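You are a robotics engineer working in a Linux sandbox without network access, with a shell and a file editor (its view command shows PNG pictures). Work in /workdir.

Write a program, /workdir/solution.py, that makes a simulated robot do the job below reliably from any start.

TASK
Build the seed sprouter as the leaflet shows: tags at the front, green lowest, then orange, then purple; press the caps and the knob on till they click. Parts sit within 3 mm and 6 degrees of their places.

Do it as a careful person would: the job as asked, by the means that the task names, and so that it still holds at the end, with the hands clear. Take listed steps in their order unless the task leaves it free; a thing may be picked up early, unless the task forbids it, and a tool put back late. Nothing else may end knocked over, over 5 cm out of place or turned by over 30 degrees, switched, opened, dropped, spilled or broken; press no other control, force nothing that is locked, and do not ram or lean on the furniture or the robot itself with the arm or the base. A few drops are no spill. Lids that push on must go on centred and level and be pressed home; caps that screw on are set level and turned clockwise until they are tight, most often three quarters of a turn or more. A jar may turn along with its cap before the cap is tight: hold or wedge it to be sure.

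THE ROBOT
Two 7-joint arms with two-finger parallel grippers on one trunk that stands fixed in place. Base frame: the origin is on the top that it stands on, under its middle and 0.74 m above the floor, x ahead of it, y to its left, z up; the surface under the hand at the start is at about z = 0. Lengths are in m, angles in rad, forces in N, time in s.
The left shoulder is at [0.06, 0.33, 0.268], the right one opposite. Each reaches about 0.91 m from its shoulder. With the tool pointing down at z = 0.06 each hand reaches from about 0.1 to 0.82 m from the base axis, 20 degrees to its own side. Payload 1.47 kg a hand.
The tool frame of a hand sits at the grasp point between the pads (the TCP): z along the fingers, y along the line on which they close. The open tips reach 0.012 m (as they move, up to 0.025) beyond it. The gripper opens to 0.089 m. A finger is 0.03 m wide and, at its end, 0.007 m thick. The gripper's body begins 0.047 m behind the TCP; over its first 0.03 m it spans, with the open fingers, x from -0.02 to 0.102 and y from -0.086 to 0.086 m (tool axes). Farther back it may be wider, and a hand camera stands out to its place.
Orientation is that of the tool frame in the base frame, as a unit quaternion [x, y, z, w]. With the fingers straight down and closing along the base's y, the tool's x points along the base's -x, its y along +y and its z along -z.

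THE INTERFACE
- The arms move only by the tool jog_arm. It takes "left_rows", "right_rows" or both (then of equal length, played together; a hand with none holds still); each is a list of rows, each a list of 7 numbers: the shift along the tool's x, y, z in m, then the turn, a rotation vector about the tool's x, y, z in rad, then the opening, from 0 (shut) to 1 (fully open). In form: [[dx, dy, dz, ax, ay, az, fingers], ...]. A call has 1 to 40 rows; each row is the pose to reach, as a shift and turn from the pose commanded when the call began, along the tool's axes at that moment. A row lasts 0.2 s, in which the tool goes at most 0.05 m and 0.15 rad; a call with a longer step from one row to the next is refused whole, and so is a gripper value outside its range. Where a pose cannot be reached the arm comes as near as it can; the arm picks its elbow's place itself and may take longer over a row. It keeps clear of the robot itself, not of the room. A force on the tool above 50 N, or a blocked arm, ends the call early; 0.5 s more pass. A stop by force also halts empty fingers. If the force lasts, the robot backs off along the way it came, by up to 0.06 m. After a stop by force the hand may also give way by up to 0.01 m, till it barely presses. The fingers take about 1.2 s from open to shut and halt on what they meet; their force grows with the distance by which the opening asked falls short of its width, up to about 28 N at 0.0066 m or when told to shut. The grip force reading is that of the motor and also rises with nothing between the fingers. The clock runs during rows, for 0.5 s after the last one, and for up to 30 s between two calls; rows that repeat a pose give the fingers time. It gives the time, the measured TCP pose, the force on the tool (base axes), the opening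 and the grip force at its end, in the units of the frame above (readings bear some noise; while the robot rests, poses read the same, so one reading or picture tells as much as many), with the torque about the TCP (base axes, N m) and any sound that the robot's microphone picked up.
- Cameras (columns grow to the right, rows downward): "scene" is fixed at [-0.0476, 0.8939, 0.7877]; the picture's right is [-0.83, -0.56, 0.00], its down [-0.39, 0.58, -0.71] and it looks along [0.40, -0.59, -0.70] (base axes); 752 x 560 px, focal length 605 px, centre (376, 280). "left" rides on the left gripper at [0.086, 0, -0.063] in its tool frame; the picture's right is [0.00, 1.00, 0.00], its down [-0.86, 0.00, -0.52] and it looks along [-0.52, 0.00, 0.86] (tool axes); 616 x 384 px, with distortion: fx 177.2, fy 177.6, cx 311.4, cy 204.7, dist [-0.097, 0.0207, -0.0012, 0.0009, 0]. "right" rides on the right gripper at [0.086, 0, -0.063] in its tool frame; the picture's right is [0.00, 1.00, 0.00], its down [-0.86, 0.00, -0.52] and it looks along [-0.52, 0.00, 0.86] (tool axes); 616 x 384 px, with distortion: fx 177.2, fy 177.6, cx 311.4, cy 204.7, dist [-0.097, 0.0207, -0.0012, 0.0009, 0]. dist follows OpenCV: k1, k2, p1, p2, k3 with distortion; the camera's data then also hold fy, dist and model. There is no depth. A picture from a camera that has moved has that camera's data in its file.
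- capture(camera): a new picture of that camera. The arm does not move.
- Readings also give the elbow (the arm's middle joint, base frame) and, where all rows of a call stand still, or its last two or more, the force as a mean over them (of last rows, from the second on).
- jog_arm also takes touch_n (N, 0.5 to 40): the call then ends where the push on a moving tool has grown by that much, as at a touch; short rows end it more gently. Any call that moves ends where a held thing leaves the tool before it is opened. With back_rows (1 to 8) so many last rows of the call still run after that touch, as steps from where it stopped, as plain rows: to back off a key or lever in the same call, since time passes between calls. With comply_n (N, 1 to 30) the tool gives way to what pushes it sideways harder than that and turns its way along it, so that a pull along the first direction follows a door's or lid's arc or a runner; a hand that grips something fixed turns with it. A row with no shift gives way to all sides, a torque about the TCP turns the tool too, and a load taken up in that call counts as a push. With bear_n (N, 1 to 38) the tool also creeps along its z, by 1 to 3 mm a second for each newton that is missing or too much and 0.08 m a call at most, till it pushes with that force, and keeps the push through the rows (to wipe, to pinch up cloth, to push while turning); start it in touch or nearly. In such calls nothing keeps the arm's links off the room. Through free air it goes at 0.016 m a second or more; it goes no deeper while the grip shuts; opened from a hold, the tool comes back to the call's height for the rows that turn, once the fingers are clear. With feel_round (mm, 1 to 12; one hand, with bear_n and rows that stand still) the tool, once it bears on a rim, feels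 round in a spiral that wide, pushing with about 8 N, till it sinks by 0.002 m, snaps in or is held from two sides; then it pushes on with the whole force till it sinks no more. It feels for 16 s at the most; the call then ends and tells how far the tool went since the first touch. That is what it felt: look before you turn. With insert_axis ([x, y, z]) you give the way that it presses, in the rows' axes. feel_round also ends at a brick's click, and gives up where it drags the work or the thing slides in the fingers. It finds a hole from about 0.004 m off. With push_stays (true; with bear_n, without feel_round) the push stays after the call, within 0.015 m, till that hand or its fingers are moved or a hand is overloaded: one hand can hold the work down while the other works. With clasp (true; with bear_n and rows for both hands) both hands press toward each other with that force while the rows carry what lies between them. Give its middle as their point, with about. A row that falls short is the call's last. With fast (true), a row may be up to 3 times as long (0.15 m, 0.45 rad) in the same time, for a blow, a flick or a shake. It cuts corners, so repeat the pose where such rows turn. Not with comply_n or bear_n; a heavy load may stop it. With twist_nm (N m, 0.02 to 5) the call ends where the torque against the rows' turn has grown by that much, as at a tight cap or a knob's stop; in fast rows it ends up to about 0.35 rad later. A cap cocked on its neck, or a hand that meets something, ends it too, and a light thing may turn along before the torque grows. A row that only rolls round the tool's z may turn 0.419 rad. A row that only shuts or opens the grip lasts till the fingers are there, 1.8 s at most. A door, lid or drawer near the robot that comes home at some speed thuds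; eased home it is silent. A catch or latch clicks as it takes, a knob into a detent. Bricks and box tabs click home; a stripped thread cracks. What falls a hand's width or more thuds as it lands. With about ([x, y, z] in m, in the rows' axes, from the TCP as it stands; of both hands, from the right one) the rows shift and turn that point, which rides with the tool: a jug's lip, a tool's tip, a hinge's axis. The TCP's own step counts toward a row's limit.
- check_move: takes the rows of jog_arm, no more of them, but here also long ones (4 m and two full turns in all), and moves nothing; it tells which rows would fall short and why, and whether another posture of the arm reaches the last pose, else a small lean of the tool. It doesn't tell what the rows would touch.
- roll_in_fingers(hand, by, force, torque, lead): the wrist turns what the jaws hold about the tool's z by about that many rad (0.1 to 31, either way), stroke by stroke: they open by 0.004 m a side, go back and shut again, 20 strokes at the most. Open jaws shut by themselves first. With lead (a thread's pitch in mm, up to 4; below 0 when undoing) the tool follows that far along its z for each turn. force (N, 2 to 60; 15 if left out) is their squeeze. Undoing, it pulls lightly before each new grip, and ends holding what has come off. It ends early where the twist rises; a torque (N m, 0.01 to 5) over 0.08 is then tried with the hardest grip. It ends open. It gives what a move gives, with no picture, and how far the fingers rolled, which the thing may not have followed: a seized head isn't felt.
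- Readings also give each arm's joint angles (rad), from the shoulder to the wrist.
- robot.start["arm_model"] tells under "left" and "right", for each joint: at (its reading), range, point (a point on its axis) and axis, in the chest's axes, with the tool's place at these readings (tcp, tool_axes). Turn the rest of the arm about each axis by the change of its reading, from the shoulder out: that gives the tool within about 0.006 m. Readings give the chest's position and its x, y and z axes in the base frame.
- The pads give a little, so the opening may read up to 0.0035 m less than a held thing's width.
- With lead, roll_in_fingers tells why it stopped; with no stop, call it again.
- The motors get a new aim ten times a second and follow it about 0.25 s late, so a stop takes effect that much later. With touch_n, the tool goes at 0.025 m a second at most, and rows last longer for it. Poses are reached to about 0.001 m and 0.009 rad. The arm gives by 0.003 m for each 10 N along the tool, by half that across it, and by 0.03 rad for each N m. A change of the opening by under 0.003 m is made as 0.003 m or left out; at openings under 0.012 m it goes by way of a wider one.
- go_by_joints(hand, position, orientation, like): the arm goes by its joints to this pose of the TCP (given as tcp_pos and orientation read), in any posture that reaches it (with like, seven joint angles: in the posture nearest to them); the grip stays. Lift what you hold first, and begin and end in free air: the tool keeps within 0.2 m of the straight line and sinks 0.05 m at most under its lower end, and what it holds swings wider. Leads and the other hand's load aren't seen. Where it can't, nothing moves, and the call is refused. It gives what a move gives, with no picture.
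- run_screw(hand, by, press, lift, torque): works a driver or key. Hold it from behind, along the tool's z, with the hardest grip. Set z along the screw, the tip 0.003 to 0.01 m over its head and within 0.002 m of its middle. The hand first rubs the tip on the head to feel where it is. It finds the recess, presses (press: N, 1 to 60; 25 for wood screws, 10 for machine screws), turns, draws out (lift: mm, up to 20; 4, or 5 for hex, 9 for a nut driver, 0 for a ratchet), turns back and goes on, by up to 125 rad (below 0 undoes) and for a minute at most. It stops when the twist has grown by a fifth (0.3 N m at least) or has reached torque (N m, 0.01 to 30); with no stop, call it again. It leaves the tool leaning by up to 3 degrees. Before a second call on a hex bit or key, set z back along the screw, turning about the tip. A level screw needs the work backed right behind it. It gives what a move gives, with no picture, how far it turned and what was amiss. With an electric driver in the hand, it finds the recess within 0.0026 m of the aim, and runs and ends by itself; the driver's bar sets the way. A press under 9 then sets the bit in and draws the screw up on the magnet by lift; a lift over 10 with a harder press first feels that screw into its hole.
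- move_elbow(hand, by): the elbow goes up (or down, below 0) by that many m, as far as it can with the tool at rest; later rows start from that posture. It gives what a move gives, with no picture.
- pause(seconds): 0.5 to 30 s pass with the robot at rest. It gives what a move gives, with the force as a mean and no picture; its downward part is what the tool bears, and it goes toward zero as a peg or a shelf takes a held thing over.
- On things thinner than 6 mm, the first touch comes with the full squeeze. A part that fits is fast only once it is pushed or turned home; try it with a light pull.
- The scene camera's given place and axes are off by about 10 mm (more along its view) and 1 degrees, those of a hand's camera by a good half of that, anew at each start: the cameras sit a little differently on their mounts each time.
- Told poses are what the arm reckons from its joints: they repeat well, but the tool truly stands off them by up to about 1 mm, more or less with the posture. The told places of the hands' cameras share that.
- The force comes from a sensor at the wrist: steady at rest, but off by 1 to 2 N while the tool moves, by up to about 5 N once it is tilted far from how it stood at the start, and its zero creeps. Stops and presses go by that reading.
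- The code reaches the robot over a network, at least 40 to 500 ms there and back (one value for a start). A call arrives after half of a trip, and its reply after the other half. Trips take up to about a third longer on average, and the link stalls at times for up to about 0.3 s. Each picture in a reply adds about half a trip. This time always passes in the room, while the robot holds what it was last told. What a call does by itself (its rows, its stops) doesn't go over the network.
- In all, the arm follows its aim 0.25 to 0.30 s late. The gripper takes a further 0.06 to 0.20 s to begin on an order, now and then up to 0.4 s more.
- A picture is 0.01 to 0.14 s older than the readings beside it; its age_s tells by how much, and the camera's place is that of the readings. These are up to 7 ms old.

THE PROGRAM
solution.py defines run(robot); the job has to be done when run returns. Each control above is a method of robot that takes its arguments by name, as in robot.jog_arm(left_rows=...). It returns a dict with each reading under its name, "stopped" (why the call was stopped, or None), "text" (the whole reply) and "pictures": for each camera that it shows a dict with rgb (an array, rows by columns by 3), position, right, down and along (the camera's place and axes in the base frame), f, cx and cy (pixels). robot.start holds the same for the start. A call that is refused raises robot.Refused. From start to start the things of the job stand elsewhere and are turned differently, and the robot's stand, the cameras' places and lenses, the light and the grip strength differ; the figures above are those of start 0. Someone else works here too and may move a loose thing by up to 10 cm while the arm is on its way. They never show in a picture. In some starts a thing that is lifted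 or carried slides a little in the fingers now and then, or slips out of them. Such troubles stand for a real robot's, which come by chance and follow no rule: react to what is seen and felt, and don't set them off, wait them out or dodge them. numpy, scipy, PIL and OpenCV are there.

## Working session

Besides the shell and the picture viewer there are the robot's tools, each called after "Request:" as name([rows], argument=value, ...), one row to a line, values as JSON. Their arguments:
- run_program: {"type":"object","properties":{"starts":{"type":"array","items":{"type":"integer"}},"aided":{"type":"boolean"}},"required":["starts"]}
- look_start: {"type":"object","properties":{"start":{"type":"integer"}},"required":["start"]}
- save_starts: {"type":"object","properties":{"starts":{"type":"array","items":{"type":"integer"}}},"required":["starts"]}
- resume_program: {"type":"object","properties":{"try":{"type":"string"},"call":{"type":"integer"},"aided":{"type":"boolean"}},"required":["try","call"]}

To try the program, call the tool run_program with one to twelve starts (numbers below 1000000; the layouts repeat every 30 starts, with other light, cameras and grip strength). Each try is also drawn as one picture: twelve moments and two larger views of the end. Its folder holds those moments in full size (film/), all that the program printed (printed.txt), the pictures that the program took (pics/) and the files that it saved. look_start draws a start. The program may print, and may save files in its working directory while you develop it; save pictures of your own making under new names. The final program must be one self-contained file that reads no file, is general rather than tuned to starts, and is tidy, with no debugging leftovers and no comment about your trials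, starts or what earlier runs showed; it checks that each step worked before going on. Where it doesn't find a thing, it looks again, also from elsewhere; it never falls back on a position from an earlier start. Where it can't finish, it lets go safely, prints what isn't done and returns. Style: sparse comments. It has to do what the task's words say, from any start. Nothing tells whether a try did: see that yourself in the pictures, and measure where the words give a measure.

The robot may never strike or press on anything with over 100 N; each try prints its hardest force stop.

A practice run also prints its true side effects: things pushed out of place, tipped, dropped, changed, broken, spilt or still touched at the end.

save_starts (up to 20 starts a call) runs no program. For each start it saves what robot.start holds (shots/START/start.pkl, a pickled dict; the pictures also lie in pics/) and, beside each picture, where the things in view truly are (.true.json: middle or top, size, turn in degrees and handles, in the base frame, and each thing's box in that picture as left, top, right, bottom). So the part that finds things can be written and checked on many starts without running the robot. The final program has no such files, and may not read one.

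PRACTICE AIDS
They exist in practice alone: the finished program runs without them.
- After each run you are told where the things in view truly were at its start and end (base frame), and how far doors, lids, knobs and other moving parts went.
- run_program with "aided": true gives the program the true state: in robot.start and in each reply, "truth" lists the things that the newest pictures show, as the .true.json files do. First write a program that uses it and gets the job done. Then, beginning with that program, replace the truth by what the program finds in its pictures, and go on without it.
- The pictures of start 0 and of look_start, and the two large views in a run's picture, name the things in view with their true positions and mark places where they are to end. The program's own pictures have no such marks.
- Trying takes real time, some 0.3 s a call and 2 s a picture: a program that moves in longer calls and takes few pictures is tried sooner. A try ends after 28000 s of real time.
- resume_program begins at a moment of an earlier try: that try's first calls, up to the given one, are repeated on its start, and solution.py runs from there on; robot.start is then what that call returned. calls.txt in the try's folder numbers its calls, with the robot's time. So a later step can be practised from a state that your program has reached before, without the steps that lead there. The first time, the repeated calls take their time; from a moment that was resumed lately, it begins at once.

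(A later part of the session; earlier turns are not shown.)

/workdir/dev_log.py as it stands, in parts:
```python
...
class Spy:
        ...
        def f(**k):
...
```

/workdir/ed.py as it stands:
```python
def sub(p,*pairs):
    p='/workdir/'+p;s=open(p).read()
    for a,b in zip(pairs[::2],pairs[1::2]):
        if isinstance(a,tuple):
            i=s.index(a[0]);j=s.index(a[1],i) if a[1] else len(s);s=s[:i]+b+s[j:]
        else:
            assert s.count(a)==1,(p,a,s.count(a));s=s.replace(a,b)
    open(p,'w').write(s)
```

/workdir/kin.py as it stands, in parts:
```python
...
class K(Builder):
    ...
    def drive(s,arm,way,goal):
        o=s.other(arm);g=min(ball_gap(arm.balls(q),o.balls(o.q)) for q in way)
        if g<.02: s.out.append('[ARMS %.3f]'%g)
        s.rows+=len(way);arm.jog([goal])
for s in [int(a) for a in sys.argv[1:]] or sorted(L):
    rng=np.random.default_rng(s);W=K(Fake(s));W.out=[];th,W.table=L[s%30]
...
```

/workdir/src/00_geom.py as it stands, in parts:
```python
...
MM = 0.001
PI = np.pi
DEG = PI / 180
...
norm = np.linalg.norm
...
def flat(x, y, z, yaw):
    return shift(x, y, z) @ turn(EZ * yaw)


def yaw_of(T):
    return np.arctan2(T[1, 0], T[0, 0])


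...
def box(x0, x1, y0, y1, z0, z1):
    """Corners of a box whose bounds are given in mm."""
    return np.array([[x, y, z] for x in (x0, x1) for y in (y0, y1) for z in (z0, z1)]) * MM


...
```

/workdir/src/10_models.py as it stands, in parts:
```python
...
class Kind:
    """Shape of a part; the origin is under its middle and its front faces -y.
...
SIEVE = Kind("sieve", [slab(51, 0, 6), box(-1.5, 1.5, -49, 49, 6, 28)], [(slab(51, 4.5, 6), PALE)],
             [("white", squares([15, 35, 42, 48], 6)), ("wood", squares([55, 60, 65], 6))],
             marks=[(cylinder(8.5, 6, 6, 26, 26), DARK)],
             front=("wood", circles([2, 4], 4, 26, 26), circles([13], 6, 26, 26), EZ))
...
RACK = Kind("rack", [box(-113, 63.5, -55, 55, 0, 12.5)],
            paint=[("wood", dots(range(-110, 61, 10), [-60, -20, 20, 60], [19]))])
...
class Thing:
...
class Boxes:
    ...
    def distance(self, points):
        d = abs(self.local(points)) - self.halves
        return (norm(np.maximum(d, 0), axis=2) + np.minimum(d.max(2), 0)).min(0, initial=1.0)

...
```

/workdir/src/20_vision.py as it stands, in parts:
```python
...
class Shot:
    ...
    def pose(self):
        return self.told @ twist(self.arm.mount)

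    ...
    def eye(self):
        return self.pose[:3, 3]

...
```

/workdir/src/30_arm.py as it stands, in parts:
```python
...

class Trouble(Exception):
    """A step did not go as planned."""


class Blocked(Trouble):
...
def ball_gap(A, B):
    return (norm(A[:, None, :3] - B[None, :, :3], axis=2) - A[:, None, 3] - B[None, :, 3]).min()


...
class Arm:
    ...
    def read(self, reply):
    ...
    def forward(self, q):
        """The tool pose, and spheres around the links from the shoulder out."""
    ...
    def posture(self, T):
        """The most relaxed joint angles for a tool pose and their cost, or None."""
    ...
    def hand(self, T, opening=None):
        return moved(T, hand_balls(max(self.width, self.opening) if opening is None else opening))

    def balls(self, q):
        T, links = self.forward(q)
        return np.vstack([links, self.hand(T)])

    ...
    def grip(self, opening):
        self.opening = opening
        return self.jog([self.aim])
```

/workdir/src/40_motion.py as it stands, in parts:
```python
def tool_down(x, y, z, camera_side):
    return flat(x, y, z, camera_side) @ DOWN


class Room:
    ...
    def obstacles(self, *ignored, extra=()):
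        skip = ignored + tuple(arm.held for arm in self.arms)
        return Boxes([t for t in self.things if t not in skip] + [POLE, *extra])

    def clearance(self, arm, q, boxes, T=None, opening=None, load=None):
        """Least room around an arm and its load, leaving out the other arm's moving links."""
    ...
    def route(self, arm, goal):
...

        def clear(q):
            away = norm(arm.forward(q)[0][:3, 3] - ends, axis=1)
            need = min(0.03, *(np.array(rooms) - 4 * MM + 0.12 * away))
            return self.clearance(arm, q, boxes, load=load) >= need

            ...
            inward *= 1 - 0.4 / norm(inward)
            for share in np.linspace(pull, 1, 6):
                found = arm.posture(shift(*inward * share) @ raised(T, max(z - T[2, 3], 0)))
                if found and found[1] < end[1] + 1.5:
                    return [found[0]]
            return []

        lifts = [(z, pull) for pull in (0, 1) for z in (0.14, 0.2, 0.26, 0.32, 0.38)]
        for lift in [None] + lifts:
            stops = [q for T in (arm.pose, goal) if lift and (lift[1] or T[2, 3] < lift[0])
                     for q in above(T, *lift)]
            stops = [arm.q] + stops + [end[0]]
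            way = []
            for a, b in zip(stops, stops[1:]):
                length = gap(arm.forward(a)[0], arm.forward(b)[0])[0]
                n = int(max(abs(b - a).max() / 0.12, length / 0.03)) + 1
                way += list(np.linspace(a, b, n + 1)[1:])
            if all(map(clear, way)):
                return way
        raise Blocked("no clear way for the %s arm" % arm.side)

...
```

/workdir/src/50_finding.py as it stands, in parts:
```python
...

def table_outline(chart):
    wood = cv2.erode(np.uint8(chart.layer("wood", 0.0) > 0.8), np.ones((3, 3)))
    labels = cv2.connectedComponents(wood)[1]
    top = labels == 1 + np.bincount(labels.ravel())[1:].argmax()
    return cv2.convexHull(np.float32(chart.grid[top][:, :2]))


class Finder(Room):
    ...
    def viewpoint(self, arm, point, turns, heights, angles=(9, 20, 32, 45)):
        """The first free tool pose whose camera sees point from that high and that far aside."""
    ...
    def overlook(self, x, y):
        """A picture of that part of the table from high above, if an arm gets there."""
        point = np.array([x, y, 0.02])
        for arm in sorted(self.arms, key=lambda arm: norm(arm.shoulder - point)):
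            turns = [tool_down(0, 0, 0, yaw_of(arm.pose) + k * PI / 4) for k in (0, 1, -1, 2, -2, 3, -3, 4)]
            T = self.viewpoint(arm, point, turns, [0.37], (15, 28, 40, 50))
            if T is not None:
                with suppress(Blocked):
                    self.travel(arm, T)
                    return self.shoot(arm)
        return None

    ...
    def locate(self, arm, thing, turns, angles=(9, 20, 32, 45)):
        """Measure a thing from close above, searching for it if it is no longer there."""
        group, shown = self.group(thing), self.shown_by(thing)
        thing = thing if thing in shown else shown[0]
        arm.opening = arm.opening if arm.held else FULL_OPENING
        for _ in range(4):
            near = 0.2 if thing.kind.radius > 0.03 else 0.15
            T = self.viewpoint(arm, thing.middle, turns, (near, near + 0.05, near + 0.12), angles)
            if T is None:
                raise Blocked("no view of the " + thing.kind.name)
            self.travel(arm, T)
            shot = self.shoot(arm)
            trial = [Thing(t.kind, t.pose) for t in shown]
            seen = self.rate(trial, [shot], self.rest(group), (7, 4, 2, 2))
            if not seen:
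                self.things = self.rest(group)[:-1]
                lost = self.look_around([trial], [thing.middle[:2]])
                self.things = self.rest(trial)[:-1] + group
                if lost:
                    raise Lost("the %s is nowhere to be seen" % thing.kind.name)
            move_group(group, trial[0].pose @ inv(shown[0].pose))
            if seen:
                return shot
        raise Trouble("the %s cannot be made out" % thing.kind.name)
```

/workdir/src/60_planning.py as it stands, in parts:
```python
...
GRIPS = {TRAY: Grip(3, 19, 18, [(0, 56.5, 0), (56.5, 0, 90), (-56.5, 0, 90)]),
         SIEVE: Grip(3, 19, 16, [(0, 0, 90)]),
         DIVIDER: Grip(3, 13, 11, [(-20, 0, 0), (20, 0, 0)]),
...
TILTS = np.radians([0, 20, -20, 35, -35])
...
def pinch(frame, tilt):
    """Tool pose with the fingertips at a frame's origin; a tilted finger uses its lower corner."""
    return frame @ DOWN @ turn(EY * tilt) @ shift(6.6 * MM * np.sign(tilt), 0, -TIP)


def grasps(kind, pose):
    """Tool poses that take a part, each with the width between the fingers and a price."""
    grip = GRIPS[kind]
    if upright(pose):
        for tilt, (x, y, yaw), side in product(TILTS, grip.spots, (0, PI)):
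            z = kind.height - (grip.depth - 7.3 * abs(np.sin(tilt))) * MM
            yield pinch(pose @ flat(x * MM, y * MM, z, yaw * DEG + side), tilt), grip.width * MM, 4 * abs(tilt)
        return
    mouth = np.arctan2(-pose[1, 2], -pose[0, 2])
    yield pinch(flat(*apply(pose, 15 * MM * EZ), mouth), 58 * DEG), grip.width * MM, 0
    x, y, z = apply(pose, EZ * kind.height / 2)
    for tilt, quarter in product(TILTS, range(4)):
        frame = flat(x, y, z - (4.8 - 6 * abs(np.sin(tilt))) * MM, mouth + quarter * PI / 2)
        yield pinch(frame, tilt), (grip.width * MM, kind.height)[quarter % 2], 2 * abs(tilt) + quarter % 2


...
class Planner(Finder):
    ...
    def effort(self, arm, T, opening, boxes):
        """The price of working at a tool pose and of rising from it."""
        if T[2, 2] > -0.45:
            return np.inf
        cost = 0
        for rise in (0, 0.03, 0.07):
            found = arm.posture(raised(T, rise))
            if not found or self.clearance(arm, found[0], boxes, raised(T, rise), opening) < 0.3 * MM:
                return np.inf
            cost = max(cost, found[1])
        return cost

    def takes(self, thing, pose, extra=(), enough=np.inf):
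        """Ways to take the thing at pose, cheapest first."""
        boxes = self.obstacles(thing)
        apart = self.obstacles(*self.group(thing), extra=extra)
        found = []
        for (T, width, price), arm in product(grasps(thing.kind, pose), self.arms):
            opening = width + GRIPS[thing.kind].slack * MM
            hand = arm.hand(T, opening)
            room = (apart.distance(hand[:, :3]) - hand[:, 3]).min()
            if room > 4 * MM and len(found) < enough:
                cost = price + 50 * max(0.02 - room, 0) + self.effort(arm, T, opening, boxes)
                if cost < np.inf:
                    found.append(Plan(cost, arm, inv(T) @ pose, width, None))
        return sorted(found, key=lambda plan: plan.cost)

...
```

```bash
cd /workdir && python3 - <<'E'
from ed import sub
sub('src/50_finding.py','thing = thing if thing in shown else shown[0]','thing = thing if thing.base.kind is RACK else shown[0]')
sub('src/40_motion.py','def clear(q):','def clear(q, margin):','need = min(0.03, *(np.array(rooms) - 4 * MM + 0.12 * away))','need = min(margin, *(np.array(rooms) - 4 * MM + 4 * margin * away))',
'        for lift in [None] + lifts:','        for margin, lift in product((0.03, 0.012), [None] + lifts):','if all(map(clear, way)):','if all(clear(q, margin) for q in way):')
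E
time (python3 kin.py 0 1 4 9 & python3 kin.py 15 19 29; wait)
```

```text
0 313s cap*:r1.0 cap*:r0.3 cap*:l1.6 cap*:r0.4 cap*:r0.4 tra:l0.0 sie:r0.0 cap:r0.0 gre:l0.0 div:r0.0 tra:r0.0 FAIL no view of the tray @['fetch', 'transfer', 'inspect', 'locate']
15 616s cap*:l0.8 cap*:r0.5 cap*:l0.6 cap*:r0.5 cap*:r0.9 cap*:r0.5 tra:r0.0 sie:r0.2 cap:l0.1 gre:r0.0 div:r0.0 tra:r0.0 sie:r0.0 cap:r0.0 ora:r0.0 div:r0.0 tra:r0.0 sie:r0.0 cap:r0.0 pur:r0.0 div:r0.0 lid:r0.0 kno:r0.0
1 613s cap*:l1.1(4s) cap*:l0.8 cap*:l1.0 cap*:l0.8 [ARMS 0.004] [ARMS 0.012] cap*:l1.4 cap*:l0.8 tra:r0.0 sie:l0.0 cap:l0.0 gre:r0.0 div:r0.0 tra:r0.1 sie:l0.2 cap:l0.0 ora:l0.0 div:r0.0 tra:l1.5 sie:r0.0 cap:l0.0 pur:l0.0 div:r0.0 lid:l0.0 kno:r0.4
4 418s kno*:r0.0 cap*:l1.2 cap*:r1.9 cap*:r2.1 tra:r0.0 sie:r0.0 cap:l0.0 gre:r0.0 div:r0.0 tra:r0.0 sie:l0.0 cap:r0.0 ora:r0.0 div:r0.0 tra:l0.2 sie:l0.3 FAIL no view of the sieve @['fetch', 'transfer', 'inspect', 'locate']
19 471s cap*:l1.2(7s) cap*:l0.3 cap*:r2.4(6s) cap*:l1.0 cap*:l1.5(5s) cap*:l0.9 tra:l0.0 sie:r0.0 cap:r0.0 gre:l0.0 div:l0.0 tra:r0.0 sie:r0.0 cap:l0.0 ora:l0.0 div:l0.0 tra:l0.0 FAIL no way to take the sieve @['fetch', 'transfer', 'plan', 'plan']
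9 347s cap*:r2.3 cap*:r0.4 cap*:r0.8 cap*:l0.7 cap*:r0.6 cap*:r0.6 tra:l0.0 sie:r0.0 cap:r0.0 gre:l0.0 div:r0.0 tra:r0.0 FAIL no view of the tray @['fetch', 'transfer', 'inspect', 'locate']
29 608s cap*:l1.5 cap*:l0.8 cap*:r0.8 cap*:r0.8 cap*:r1.1 tra:r0.0 sie:r0.0 cap:r0.0 gre:l0.0 div:l0.0 tra:l0.0 sie:r0.0 cap:l0.0 ora:r0.0 div:l0.0 tra:l1.6 sie:l0.0 [ARMS 0.005] [ARMS 0.012] cap:l0.0 pur:l0.0 div:l0.0 lid:r2.6 kno:l0.0
real	0m59.150s
user	1m53.947s
sys	0m0.341s
```

```bash
cd /workdir && python3 - <<'E'
from ed import sub
sub('kin.py',"if g<.02: s.out.append('[ARMS %.3f]'%g)","""if g<.02:
            q=min(way,key=lambda q:ball_gap(arm.balls(q),o.balls(o.q)));A,B=arm.balls(q),o.balls(o.q);D=norm(A[:,None,:3]-B[None,:,:3],axis=2)-A[:,None,3]-B[None,:,3]
            s.out.append('[ARMS %.3f %s %s %s]'%(g,np.array(np.unravel_index(D.argmin(),D.shape)),arm.forward(q)[0][:3,3].round(2),o.pose[:3,3].round(2)))""")
E
cat > t.py <<'E'
import sys
for n in ('1','29','19'):
    sys.argv=['',n];exec(open('kin.py').read())
t=V['thing'];print(t.middle,yaw_of(t.pose)/DEG,len(V['takes']))
for T,w,p in grasps(t.kind,t.pose):
    for a in W.arms:
        h=a.hand(T,.022);f=a.posture(T);d=W.obstacles(t).distance(h[:,:3])-h[:,3];print(a.side,d.min().round(3),d.argmin(),f and (f[1].round(2),W.clearance(a,f[0],W.obstacles(t),T,.022).round(3)))
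E
python3 t.py
```

```text
1 613s cap*:l1.1 cap*:l0.8 cap*:l1.0 cap*:l0.8 [ARMS 0.004 [8 0] [ 0.19 -0.09  0.08] [ 0.44 -0.33  0.34]] [ARMS 0.012 [8 0] [ 0.19 -0.09  0.09] [ 0.44 -0.33  0.34]] cap*:l1.4 cap*:l0.8 tra:r0.0 sie:l0.0 cap:l0.0 gre:r0.0 div:r0.0 tra:r0.1 sie:l0.2 cap:l0.0 ora:l0.0 div:r0.0 tra:l1.5 sie:r0.0 cap:l0.0 pur:l0.0 div:r0.0 lid:l0.0 kno:r0.4
29 608s cap*:l1.5 cap*:l0.8 cap*:r0.8 cap*:r0.8 cap*:r1.1 tra:r0.0 sie:r0.0 cap:r0.0 gre:l0.0 div:l0.0 tra:l0.0 sie:r0.0 cap:l0.0 ora:r0.0 div:l0.0 tra:l1.6 sie:l0.0 [ARMS 0.005 [9 0] [ 0.17 -0.24  0.07] [ 0.4  -0.49  0.34]] [ARMS 0.012 [37  0] [ 0.17 -0.22  0.11] [ 0.4  -0.49  0.34]] cap:l0.0 pur:l0.0 div:l0.0 lid:r2.6 kno:l0.0
19 471s cap*:l1.2(6s) cap*:l0.3 cap*:r2.4(6s) cap*:l1.0 cap*:l1.5(4s) cap*:l0.9 tra:l0.0 sie:r0.0 cap:r0.0 gre:l0.0 div:l0.0 tra:r0.0 sie:r0.0 cap:l0.0 ora:l0.0 div:l0.0 tra:l0.0 FAIL no way to take the sieve @['fetch', 'transfer', 'plan', 'plan']
[0.0899 0.0952 0.014 ] -155.02102312519256 0
left -0.005 28 (np.float64(1.12), np.float64(-0.005))
right -0.005 28 (np.float64(0.31), np.float64(-0.019))
left -0.005 56 (np.float64(1.38), np.float64(-0.005))
right -0.005 56 (np.float64(0.0), np.float64(-0.008))
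left 0.021 28 (np.float64(1.25), np.float64(0.013))
right 0.021 28 (np.float64(0.69), np.float64(-0.047))
left -0.014 55 (np.float64(1.19), np.float64(-0.014))
right -0.014 55 (np.float64(0.14), np.float64(-0.026))
left -0.014 24 (np.float64(0.0), np.float64(-0.014))
right -0.014 24 (np.float64(0.14), np.float64(-0.026))
left 0.021 56 (np.float64(1.25), np.float64(0.013))
right 0.021 56 (np.float64(0.0), np.float64(-0.031))
left 0.024 9 None
right 0.024 9 (np.float64(0.84), np.float64(-0.064))
left -0.026 55 (np.float64(1.39), np.float64(-0.026))
right -0.026 55 (np.float64(0.2), np.float64(-0.026))
left -0.026 24 (np.float64(0.0), np.float64(-0.026))
right -0.026 24 (np.float64(1.05), np.float64(-0.026))
left 0.024 31 None
right 0.024 31 (np.float64(0.01), np.float64(-0.05))
```

```bash
cd /workdir && python3 - <<'E'
from ed import sub
sub('src/30_arm.py',('POLE =','\n\n\nclass Trouble'),'''POLE = Thing(Kind("pole", [box(-150, 52, -52, 52, 0, 70), box(-150, 72, -32, 32, 60, 103),
                           box(-150, 20, -30, 30, 103, 900)]), np.eye(4))''')
sub('src/60_planning.py','[(0, 0, 90)]','[(0, 0, 90), (0, -24, 90), (0, 24, 90)]','''        return cost

    def takes''','''        hand = arm.hand(T, opening)
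        crowding = sum(max(0.1 - ball_gap(hand, a.column), 0) for a in self.arms)
        return cost + 8 * crowding + 1.5 * max(-T[1, 3] * arm.outward, 0)

    def takes''','''        for tilt, (x, y, yaw), side in product(TILTS, grip.spots, (0, PI)):
            z = kind.height - (grip.depth - 7.3 * abs(np.sin(tilt))) * MM
            yield pinch(pose @ flat(x * MM, y * MM, z, yaw * DEG + side), tilt), grip.width * MM, 4 * abs(tilt)
''','''        for tilt, (x, y, yaw), side in product(TILTS, grip.spots, (0, PI)):
            z = kind.height - (grip.depth - 7.3 * abs(np.sin(tilt))) * MM
            price = 4 * abs(tilt) + 0.5 * (kind is SIEVE and y != 0)
            yield pinch(pose @ flat(x * MM, y * MM, z, yaw * DEG + side), tilt), grip.width * MM, price
''')
sub('src/50_finding.py','''            T = self.viewpoint(arm, thing.middle, turns, (near, near + 0.05, near + 0.12), angles)
''','''            heights = near, near + 0.05, near + 0.12
            T = self.viewpoint(arm, thing.middle, turns, heights, angles)
            if T is None:
                T = self.viewpoint(arm, thing.middle, all_turns(turns[0]), heights, angles)
''','''            turns = [tool_down(0, 0, 0, yaw_of(arm.pose) + k * PI / 4) for k in (0, 1, -1, 2, -2, 3, -3, 4)]
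            T = self.viewpoint(arm, point, turns,''','''            T = self.viewpoint(arm, point, all_turns(arm.pose),''','def table_outline','''def all_turns(T):
    """Downward tool orientations all round, those like T first."""
    return [tool_down(0, 0, 0, yaw_of(T) + k * PI / 4) for k in (0, 1, -1, 2, -2, 3, -3, 4)]


def table_outline''')
E
time (python3 kin.py 0 1 4 9 & python3 kin.py 15 19 29; wait); ./build.sh dev_log.py
cat > lg.sh <<'E'
#!/bin/bash
grep -v "go_by\|plan (\|touch_n': 6.*[0-9] $" /workdir/runs/$1*start$2/log.txt | sed "s/jog_arm //;s/(0.[0-9]s)//;s/stopped in row//;s/(right hand)//;s/(left hand)//;s/  */ /g;s/'touch_n': /T/" | cut -c1-330
E
chmod +x lg.sh
```

```text
0 622s cap*:r1.4 cap*:r0.6 cap*:l1.8 cap*:r0.6 cap*:r0.9 tra:l0.0 sie:l0.2 cap:l0.3 gre:l0.2 div:r0.3 tra:l0.3 sie:l0.0 cap:l0.1 ora:l0.2 div:r0.3 tra:l0.0 sie:l0.2 cap:r0.2 pur:l0.2 div:r0.3 lid:l0.0 kno:l0.0
15 599s cap*:l1.5(4s) cap*:l0.9 cap*:l1.6 cap*:l0.9 cap*:l1.1 cap*:l1.2 tra:r0.0 sie:r0.2 cap:r0.1 gre:r0.0 div:r0.0 tra:r0.0 sie:r0.0 cap:r0.1 ora:r0.0 div:r0.0 tra:r0.3 sie:r0.0 cap:r0.4 pur:r0.0 div:r0.0 lid:r0.2 kno:r0.0
1 607s cap*:l1.1(5s) cap*:l0.9 cap*:l1.0 cap*:l1.1 cap*:l1.0 cap*:l0.8 tra:l0.0 sie:r0.1 cap:l0.0 gre:r0.1 div:r0.1 tra:l0.0 sie:l0.3 cap:r0.1 ora:l0.5 div:r0.1 tra:l1.5 sie:r0.1 cap:l0.0 pur:r0.2 div:r0.1 lid:l0.0 kno:l0.4
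19 617s cap*:l1.3(5s) cap*:l0.3 cap*:l2.9(6s) cap*:l1.0 cap*:l1.5(5s) cap*:l1.3 tra:l0.0 sie:l0.0 cap:r0.4 gre:l0.3 div:l0.6 tra:l0.3 sie:r0.1 cap:l0.0 ora:l0.2 div:l0.7 tra:l0.0 sie:l1.4 cap:l0.1 pur:l0.3 div:l0.6 lid:l0.0 kno:l0.6
4 579s kno*:r0.2 cap*:l1.4 cap*:r1.9 cap*:r2.1 tra:l0.0 sie:r0.0 cap:r0.0 gre:r0.0 div:r0.0 tra:r0.2 sie:l0.3 cap:l0.2 ora:r0.0 div:r0.0 tra:l0.2 sie:l0.9 cap:r0.0 pur:r0.0 div:r0.0 lid:l0.0 kno:l0.0
29 630s cap*:r1.5 cap*:r1.1 cap*:l0.5(5s) cap*:l0.7 cap*:r1.2 tra:r0.0 sie:l0.1 cap:r0.0 gre:l0.2 div:r0.1 tra:l0.1 sie:l0.1 cap:r0.0 ora:r0.0 div:l0.2 tra:l1.7 sie:l1.1 [ARMS 0.005 [9 0] [ 0.17 -0.24  0.07] [ 0.4  -0.49  0.34]] [ARMS 0.012 [37  0] [ 0.17 -0.22  0.11] [ 0.4  -0.49  0.34]] cap:l0.1 pur:r0.1 div:l0.3 lid:r2.6 kno:l0.1
9 671s cap*:r3.2 cap*:r0.7 cap*:r1.3 cap*:r1.1 cap*:r0.9 cap*:r1.0 tra:l0.0 sie:l0.0 cap:l0.1 gre:l0.1 div:r0.2 tra:l0.1 sie:l0.0 cap:r0.3 ora:l0.1 div:r0.2 tra:l0.0 sie:l0.2 cap:r0.4 pur:l0.1 div:r0.3 lid:l0.0 kno:r0.5
real	1m18.704s
user	2m26.692s
sys	0m0.255s
```

Request:
run_program(starts=[1], aided=true)

```text
start 1: the program ran to its end; ended at 351 s after 141 calls; force stops 0; side effects: none; picture: runs/012_start1/film.png
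truly, at the start (base frame, m): sprouter basin middle [0.393, 0.078, 0.023], turned -90.0 degrees; sprouting tray middle [0.296, 0.258, 0.021], turned 173.0 degrees; seed sieve middle [0.342, -0.078, 0.014], turned -107.0 degrees; sieve divider middle [0.359, -0.372, 0.017], turned -56.0 degrees; mung tag middle [0.378, -0.256, 0.019], turned -56.0 degrees; sprouting tray middle [0.475, 0.246, 0.021], turned -100.0 degrees; seed sieve middle [0.585, -0.251, 0.014], turned 115.0 degrees; sieve divider middle [0.393, -0.35, 0.017], turned -56.0 degrees; lentil tag middle [0.311, -0.3, 0.019], turned -56.0 degrees; seed sieve middle [0.499, -0.085, 0.014], turned -87.0 degrees; sieve divider middle [0.426, -0.328, 0.017], turned -56.0 degrees; radish tag middle [0.344, -0.278, 0.019], turned -56.0 degrees; sprouting tray middle [0.203, 0.432, 0.021], turned -94.0 degrees; sprouter lid middle [0.656, 0.403, 0.013], turned 121.0 degrees; siphon cap middle [0.121, -0.104, 0.008], turned -148.0 degrees; siphon cap middle [0.271, 0.044, 0.008], turned 102.0 degrees
truly, at the end (base frame, m): sprouter basin middle [0.393, 0.078, 0.023], turned -90.0 degrees; sprouting tray middle [0.296, 0.258, 0.021], turned 173.0 degrees; seed sieve middle [0.342, -0.078, 0.014], turned -107.0 degrees; sieve divider middle [0.359, -0.372, 0.017], turned -56.0 degrees; mung tag middle [0.378, -0.256, 0.019], turned -56.0 degrees; sprouting tray middle [0.475, 0.246, 0.021], turned -100.0 degrees; seed sieve middle [0.585, -0.251, 0.014], turned 115.0 degrees; sieve divider middle [0.393, -0.35, 0.017], turned -56.0 degrees; lentil tag middle [0.311, -0.3, 0.019], turned -56.0 degrees; seed sieve middle [0.499, -0.085, 0.014], turned -87.0 degrees; sieve divider middle [0.426, -0.328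, 0.017], turned -56.0 degrees; radish tag middle [0.344, -0.278, 0.019], turned -56.0 degrees; sprouting tray middle [0.203, 0.432, 0.021], turned -94.0 degrees; sprouter lid middle [0.656, 0.403, 0.013], turned 121.0 degrees; siphon cap middle [0.375, 0.4, 0.012], turned -8.0 degrees; siphon cap middle [0.2, 0.001, 0.012], turned -99.0 degrees
CRASH ~~~~~~~~~~^^^^^^^^^^^^
  File "solution.py", line 1244, in fetch
    raise Trouble("the %s could not be brought to its seat" % kind.name)
<run_path>.Trouble: the tray could not be brought to its seat
```

```bash
cd /workdir; ./lg.sh 012 1 | grep -v " seen \| rate "
```

```text
#24 t49 take_stock [] [array([ 1.04, -5.72, 10.37, -9.47, -4.91, 1.05]), array([-5.93, 0.86, -5.35, 5.75, 5.82, 0.69])] (24.6s)
#43 t113 face basin 0.872 
#43 t113 study_basin [array([ 0.6 , -5.05, 9.75, -8.93, -5.28, 1.85]), array([-5.53, 1.43, -6.8 , 5.86, 4.6 , 1.21])] (2.4s)
#45 t122 mouth [ 14.34 222.81]
#45 t122 plan cap left 1.086 False [0.38 0.39 0.01]
#48 t136 mouth [ 19.98 144.05]
#54 t150 hold 0.643 [-0.75 0.1 0.56 -0.03 22.22 0.02]
#56 t154 left {T2} pos [374.9 400.8 27.2] F [-0.2, 0.3, 0.7] w 0.015 10 : TOUCH
#58 t157 plan cap left 0.853 False [0.2 0. 0. ]
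#60 t159 mouth [ 40.07 209.5 ]
#66 t176 hold 0.5 [ -0.68 0. -0.94 -0.01 -10.46 0. ]
#68 t181 left {T2} pos [190.7 -16.5 31.7] F [-0.5, -0.3, 1.3] w 0.015 11 : TOUCH
#72 t189 mouth [ 24.35 185.9 ]
#72 t189 plan cap left 1.029 False [0.38 0.39 0.01]
#74 t194 mouth [ 14.61 178.69]
#80 t208 hold 0.643 [-0.62 0.03 0.35 -0. 16.39 -0.02]
#82 t212 left {T2} pos [375.5 399.9 26.9] F [-0.2, 0.4, 0.8] w 0.015 11 : TOUCH
#84 t216 plan cap left 1.091 False [ 0.2 -0.07 0. ]
#86 t218 mouth [ 14.43 210.01]
#93 t237 hold 0.769 [-0.62 -0.03 0.09 -0.02 15.81 0.05]
#95 t242 left {T2} pos [216.6 -83.9 32.1] F [-0.4, -0.1, 1.3] w 0.015 11 : TOUCH
#99 t248 mouth [ 43.3 179.45]
#99 t248 plan cap left 0.974 False [0.38 0.39 0.01]
#101 t252 mouth [ 27.04 174.59]
#108 t276 hold 0.833 [ 0.05 -0.02 0.03 0.01 -7.67 0. ]
#110 t281 left {T2} pos [375.2 400.7 27.7] F [-0.6, 0.1, 0.8] w 0.015 11 : TOUCH
#112 t284 plan cap left 0.819 False [0.38 0.4 0. ]
#114 t290 mouth [ 29.11 217.39]
#121 t309 hold 0.833 [-0.98 -0.08 -0.72 0.09 10.73 0.04]
#123 t313 left {T2} pos [391.9 390.6 31.4] F [-0.7, 0.5, 1.3] w 0.015 11 : TOUCH
#125 t316 plan tray left 0.006 True [0.39 0.08 0.04]
#127 t319 face tray 0.036 
#127 t319 plan tray left 0.013 True [0.39 0.08 0.04]
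#129 t323 face tray 0.169 
#129 t323 plan tray left 0.004 True [0.39 0.08 0.04]
#131 t328 face tray 0.051 
#131 t328 plan tray left 0.013 True [0.39 0.08 0.04]
#133 t332 face tray 0.217 
#133 t332 plan tray left 0.005 True [0.39 0.08 0.04]
#135 t337 face tray 0.043 
#135 t337 plan tray left 0.013 True [0.39 0.08 0.04]
#137 t341 face tray 0.244 
#137 t341 plan tray left 0.003 True [0.39 0.08 0.04]
#139 t346 face tray 0.063 
#139 t346 plan tray left 0.013 True [0.39 0.08 0.04]
#141 t350 face tray 0.201 
#141 t350 Traceback (most recent call last):
 File "solution.py", line 1302, in run
 try: _run(Spy(robot))
 ~~~~^^^^^^^^^^^^
 File "solution.py", line 1254, in run
 Builder(robot).build()
 ~~~~~~~~~~~~~~~~~~~~^^
 File "solution.py", line 1250, in build
 self.fetch(kind, seat)
 ~~~~~~~~~~^^^^^^^^^^^^
 File "solution.py", line 1244, in fetch
 raise Trouble("the %s could not be brought to its seat" % kind.name)
<run_path>.Trouble: the tray could not be brought to its seat

#141 t350 end
```

```bash
cd /workdir && ls && wc -l src/*.py && cat src/00_geom.py src/10_models.py
```

```text
__pycache__
build.sh
cal0.py
dev_log.py
dev_survey.py
ed.py
ex_base.py
fake.py
kin.py
lay.py
layouts.pkl
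lg.sh
meas.py
meas2.py
meas3.py
mklay.py
pics
runs
shots
solution.py
src
start0
t.py
util.py
v
   75 src/00_geom.py
  135 src/10_models.py
  247 src/20_vision.py
  190 src/30_arm.py
  106 src/40_motion.py
  213 src/50_finding.py
  139 src/60_planning.py
  149 src/70_task.py
 1254 total
"""Builds the three-storey seed sprouter. Poses are 4 x 4 matrices in the base frame."""
from collections import namedtuple
from contextlib import suppress
from itertools import product

import cv2
import numpy as np
from scipy.spatial.transform import Rotation

MM = 0.001
PI = np.pi
DEG = PI / 180
EX, EY, EZ = np.eye(3)
inv = np.linalg.inv
norm = np.linalg.norm


def wrap(angle, period=2 * PI):
    return (angle + period / 2) % period - period / 2


def shift(x=0.0, y=0.0, z=0.0):
    T = np.eye(4)
    T[:3, 3] = x, y, z
    return T


def turn(vector):
    T = np.eye(4)
    T[:3, :3] = cv2.Rodrigues(np.asarray(vector, float))[0]
    return T


def twist(v):
    return shift(*v[:3]) @ turn(v[3:6])


def untwist(T):
    return np.r_[T[:3, 3], Rotation.from_matrix(T[:3, :3]).as_rotvec()]


def flat(x, y, z, yaw):
    return shift(x, y, z) @ turn(EZ * yaw)


def yaw_of(T):
    return np.arctan2(T[1, 0], T[0, 0])


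def apply(T, points):
    return np.asarray(points) @ T[:3, :3].T + T[:3, 3]


def raised(T, height):
    return shift(z=height) @ T


def gap(A, B):
    v = untwist(inv(A) @ B)
    return norm(v[:3]), norm(v[3:])


def box(x0, x1, y0, y1, z0, z1):
    """Corners of a box whose bounds are given in mm."""
    return np.array([[x, y, z] for x in (x0, x1) for y in (y0, y1) for z in (z0, z1)]) * MM


def slab(half, z0, z1):
    return box(-half, half, -half, half, z0, z1)


def cylinder(radius, z0, z1, x=0.0, y=0.0):
    a = np.arange(32) * PI / 16
    return np.vstack([np.c_[x + radius * np.cos(a), y + radius * np.sin(a), np.full(32, z)]
                      for z in (z0, z1)]) * MM


# Colour changes met when crossing an edge from outside to inside.
PALE = np.array([-0.3, 0.3, 1.0])
MINT = np.array([-1.0, 0.8, 0.4])
GREEN = np.array([-1.0, 1.0, 0.0])
RED = np.array([0.5, -1.0, 0.0])
PURPLE = np.array([0.0, -1.0, 1.0])
ORANGE = np.array([0.8, 0.0, -1.2])
DARK = np.full(3, -1 / 3)


def dots(xs, ys, zs):
    return np.array([[x, y, z] for x in xs for y in ys for z in zs]) * MM


def quartered(points):
    return [apply(turn(EZ * k * PI / 2), points) for k in range(4)]


def squares(halves, z):
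    return np.vstack([side for h in halves
                      for side in quartered(dots(np.linspace(-h, h, h // 3 + 2)[1:], [h], [z]))])


def circles(radii, z, x=0.0, y=0.0):
    return np.vstack([cylinder(r, z, z, x, y)[:32:2] for r in radii])


class Kind:
    """Shape of a part; the origin is under its middle and its front faces -y.

    bodies are convex pieces seen by their silhouette and marks flat figures on upward faces.
    paint tells which colour is seen where. front is the feature that shows which way the part
    faces: its colour, points on it, points beside it and its normal. folds is the symmetry about z.
    """

    def __init__(self, name, solids, bodies=(), paint=(), marks=(), front=None, folds=1):
        self.name, self.bodies, self.marks = name, list(bodies), list(marks)
        self.paint, self.front, self.folds = list(paint), front, folds
        self.middles = np.array([s.mean(0) for s in solids])
        self.halves = np.array([np.ptp(s, axis=0) / 2 for s in solids])
        self.corners = np.vstack(solids)
        self.height = self.corners[:, 2].max()
        self.radius = norm(self.corners[:, :2], axis=1).max()
        self.points = np.vstack([
            dots(*[np.linspace(a, b, int((b - a) / 20) + 2) for a, b in zip(s[0] / MM, s[-1] / MM)])
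            for s in solids])


def plate_kind(name, half, height, colour, contrast):
    plate = box(-half, half, -1.5, 1.5, 0, height)
    paint = [(colour, dots(range(2 - half, half - 1, 3), [0], [height - 3]))]
    return Kind(name, [plate], [(plate, contrast)], paint, folds=2)


def round_kind(name, radius, height, colour, contrast):
    body = np.vstack([cylinder(radius, 1, height - 1), cylinder(radius - 1, 0, height)])
    paint = [(colour, cylinder(radius * 0.6, 3, height - 3)[::4])]
    return Kind(name, [slab(radius, 0, height)], [(body, contrast)], paint, folds=24)


BASIN = Kind("basin", [slab(72, 0, 10), slab(64, 10, 46)],
             [(slab(64, 10, 46), GREEN), (slab(71.7, 1, 9.5), GREEN)],
             [("teal", squares([48, 55, 62], 28)), ("wood", squares([75, 81, 87], 28))],
             front=("pale", dots(range(-30, 31, 6), [-64], [20, 32]),
                    dots([-50, -43, 43, 50], [-64], [20, 32]), 0.5 * EZ - EY))
HOLDER = box(-20.5, 20.5, -83, -73.2, 8, 21)
TRAY = Kind("tray",
            [slab(53, 0, 6), box(-58, -55, -58, 58, 6, 42), box(55, 58, -58, 58, 6, 42),
             box(-58, 58, -58, -55, 6, 42), box(-58, 58, 55, 58, 6, 42), HOLDER,
             box(-20.5, 20.5, -75, -56, 8, 11), box(22, 30, 22, 30, 6, 21)],
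            [(np.vstack([slab(58, 6, 42), slab(53, 0, 0)]), MINT), (HOLDER, PALE)],
            [("pale", squares([30, 46, 51, 56], 8)), ("pale", squares([46, 51, 56], 40)),
             ("wood", squares([63, 68, 73], 24))],
            marks=[(box(-17.4, 17.4, -79.8, -76.2, 21, 21), DARK)],
            front=("white", dots(range(-16, 17, 8), [-81, -73], [17]),
                   dots([-36, -30, 30, 36], [-81, -73], [17]), EZ))
SIEVE = Kind("sieve", [slab(51, 0, 6), box(-1.5, 1.5, -49, 49, 6, 28)], [(slab(51, 4.5, 6), PALE)],
             [("white", squares([15, 35, 42, 48], 6)), ("wood", squares([55, 60, 65], 6))],
             marks=[(cylinder(8.5, 6, 6, 26, 26), DARK)],
             front=("wood", circles([2, 4], 4, 26, 26), circles([13], 6, 26, 26), EZ))
LID = Kind("lid", [slab(58, 0, 10), slab(5, 10, 25)], [(slab(58, 6, 10), GREEN)],
           [("green", squares([15, 30, 48, 54], 9)), ("wood", squares([62, 67, 72], 9))],
           marks=[(bar, DARK) for y in (37, 43)
                  for bar in quartered(box(-20, 20, y - 1, y + 1, 10.2, 10.2))], folds=4)
DIVIDER = plate_kind("divider", 49, 22, "green", GREEN)
TAGS = [plate_kind(colour + " tag", 17, 26, colour, contrast)
        for colour, contrast in (("green", GREEN), ("orange", ORANGE), ("purple", PURPLE))]
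CAP = round_kind("cap", 7.3, 24, "red", RED)
KNOB = round_kind("knob", 12, 22, "white", PALE)
SLOTS = (40, -40, 0)
RACK = Kind("rack", [box(-113, 63.5, -55, 55, 0, 12.5)],
            paint=[("wood", dots(range(-110, 61, 10), [-60, -20, 20, 60], [19]))])
SPROUTER = Kind("sprouter", [box(-60, 60, -83, 60, 0, 165)])
LEAN = turn(-EX * 30 * DEG)
LEAFLET = Kind("leaflet", [box(-212, 212, 15 * k, 175, 26 * k, 26 * k + 28) for k in range(10)],
               [(apply(LEAN, box(-210, 210, 0, 0, 3, 297)), PALE)],
               [("white", apply(LEAN, dots(range(-204, 205, 8), [0], [10, 60]))),
                ("wood", dots(range(-204, 205, 8), [-8, -16], [0])),
                ("wood", dots([-222, -232, 222, 232], range(0, 50, 8), [0]))])


class Thing:
    def __init__(self, kind, pose):
        self.kind, self.pose = kind, pose
        self.base, self.checked = self, False

    @property
    def middle(self):
        return apply(self.pose, EZ * self.kind.height / 2)


class Boxes:
    """The solids of some things, for distance and line-of-sight queries."""

    def __init__(self, things):
        frames = [inv(t.pose @ shift(*m)) for t in things for m in t.kind.middles]
        self.frames = np.array(frames).reshape(-1, 4, 4)
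        self.halves = np.array([h for t in things for h in t.kind.halves]).reshape(-1, 1, 3)

    def local(self, points):
        return points @ self.frames[:, :3, :3].transpose(0, 2, 1) + self.frames[:, None, :3, 3]

    def distance(self, points):
        d = abs(self.local(points)) - self.halves
        return (norm(np.maximum(d, 0), axis=2) + np.minimum(d.max(2), 0)).min(0, initial=1.0)

    def hide(self, eye, points, grow):
        start = self.local(eye[None])
        way = self.local(points) - start + 1e-12
        halves = np.maximum(self.halves + grow, 1e-5)
        a, b = (-halves - start) / way, (halves - start) / way
        enter, leave = np.minimum(a, b).max(2), np.maximum(a, b).min(2)
        return ((enter < leave) & (leave > 0) & (enter < 1)).any(0)
```

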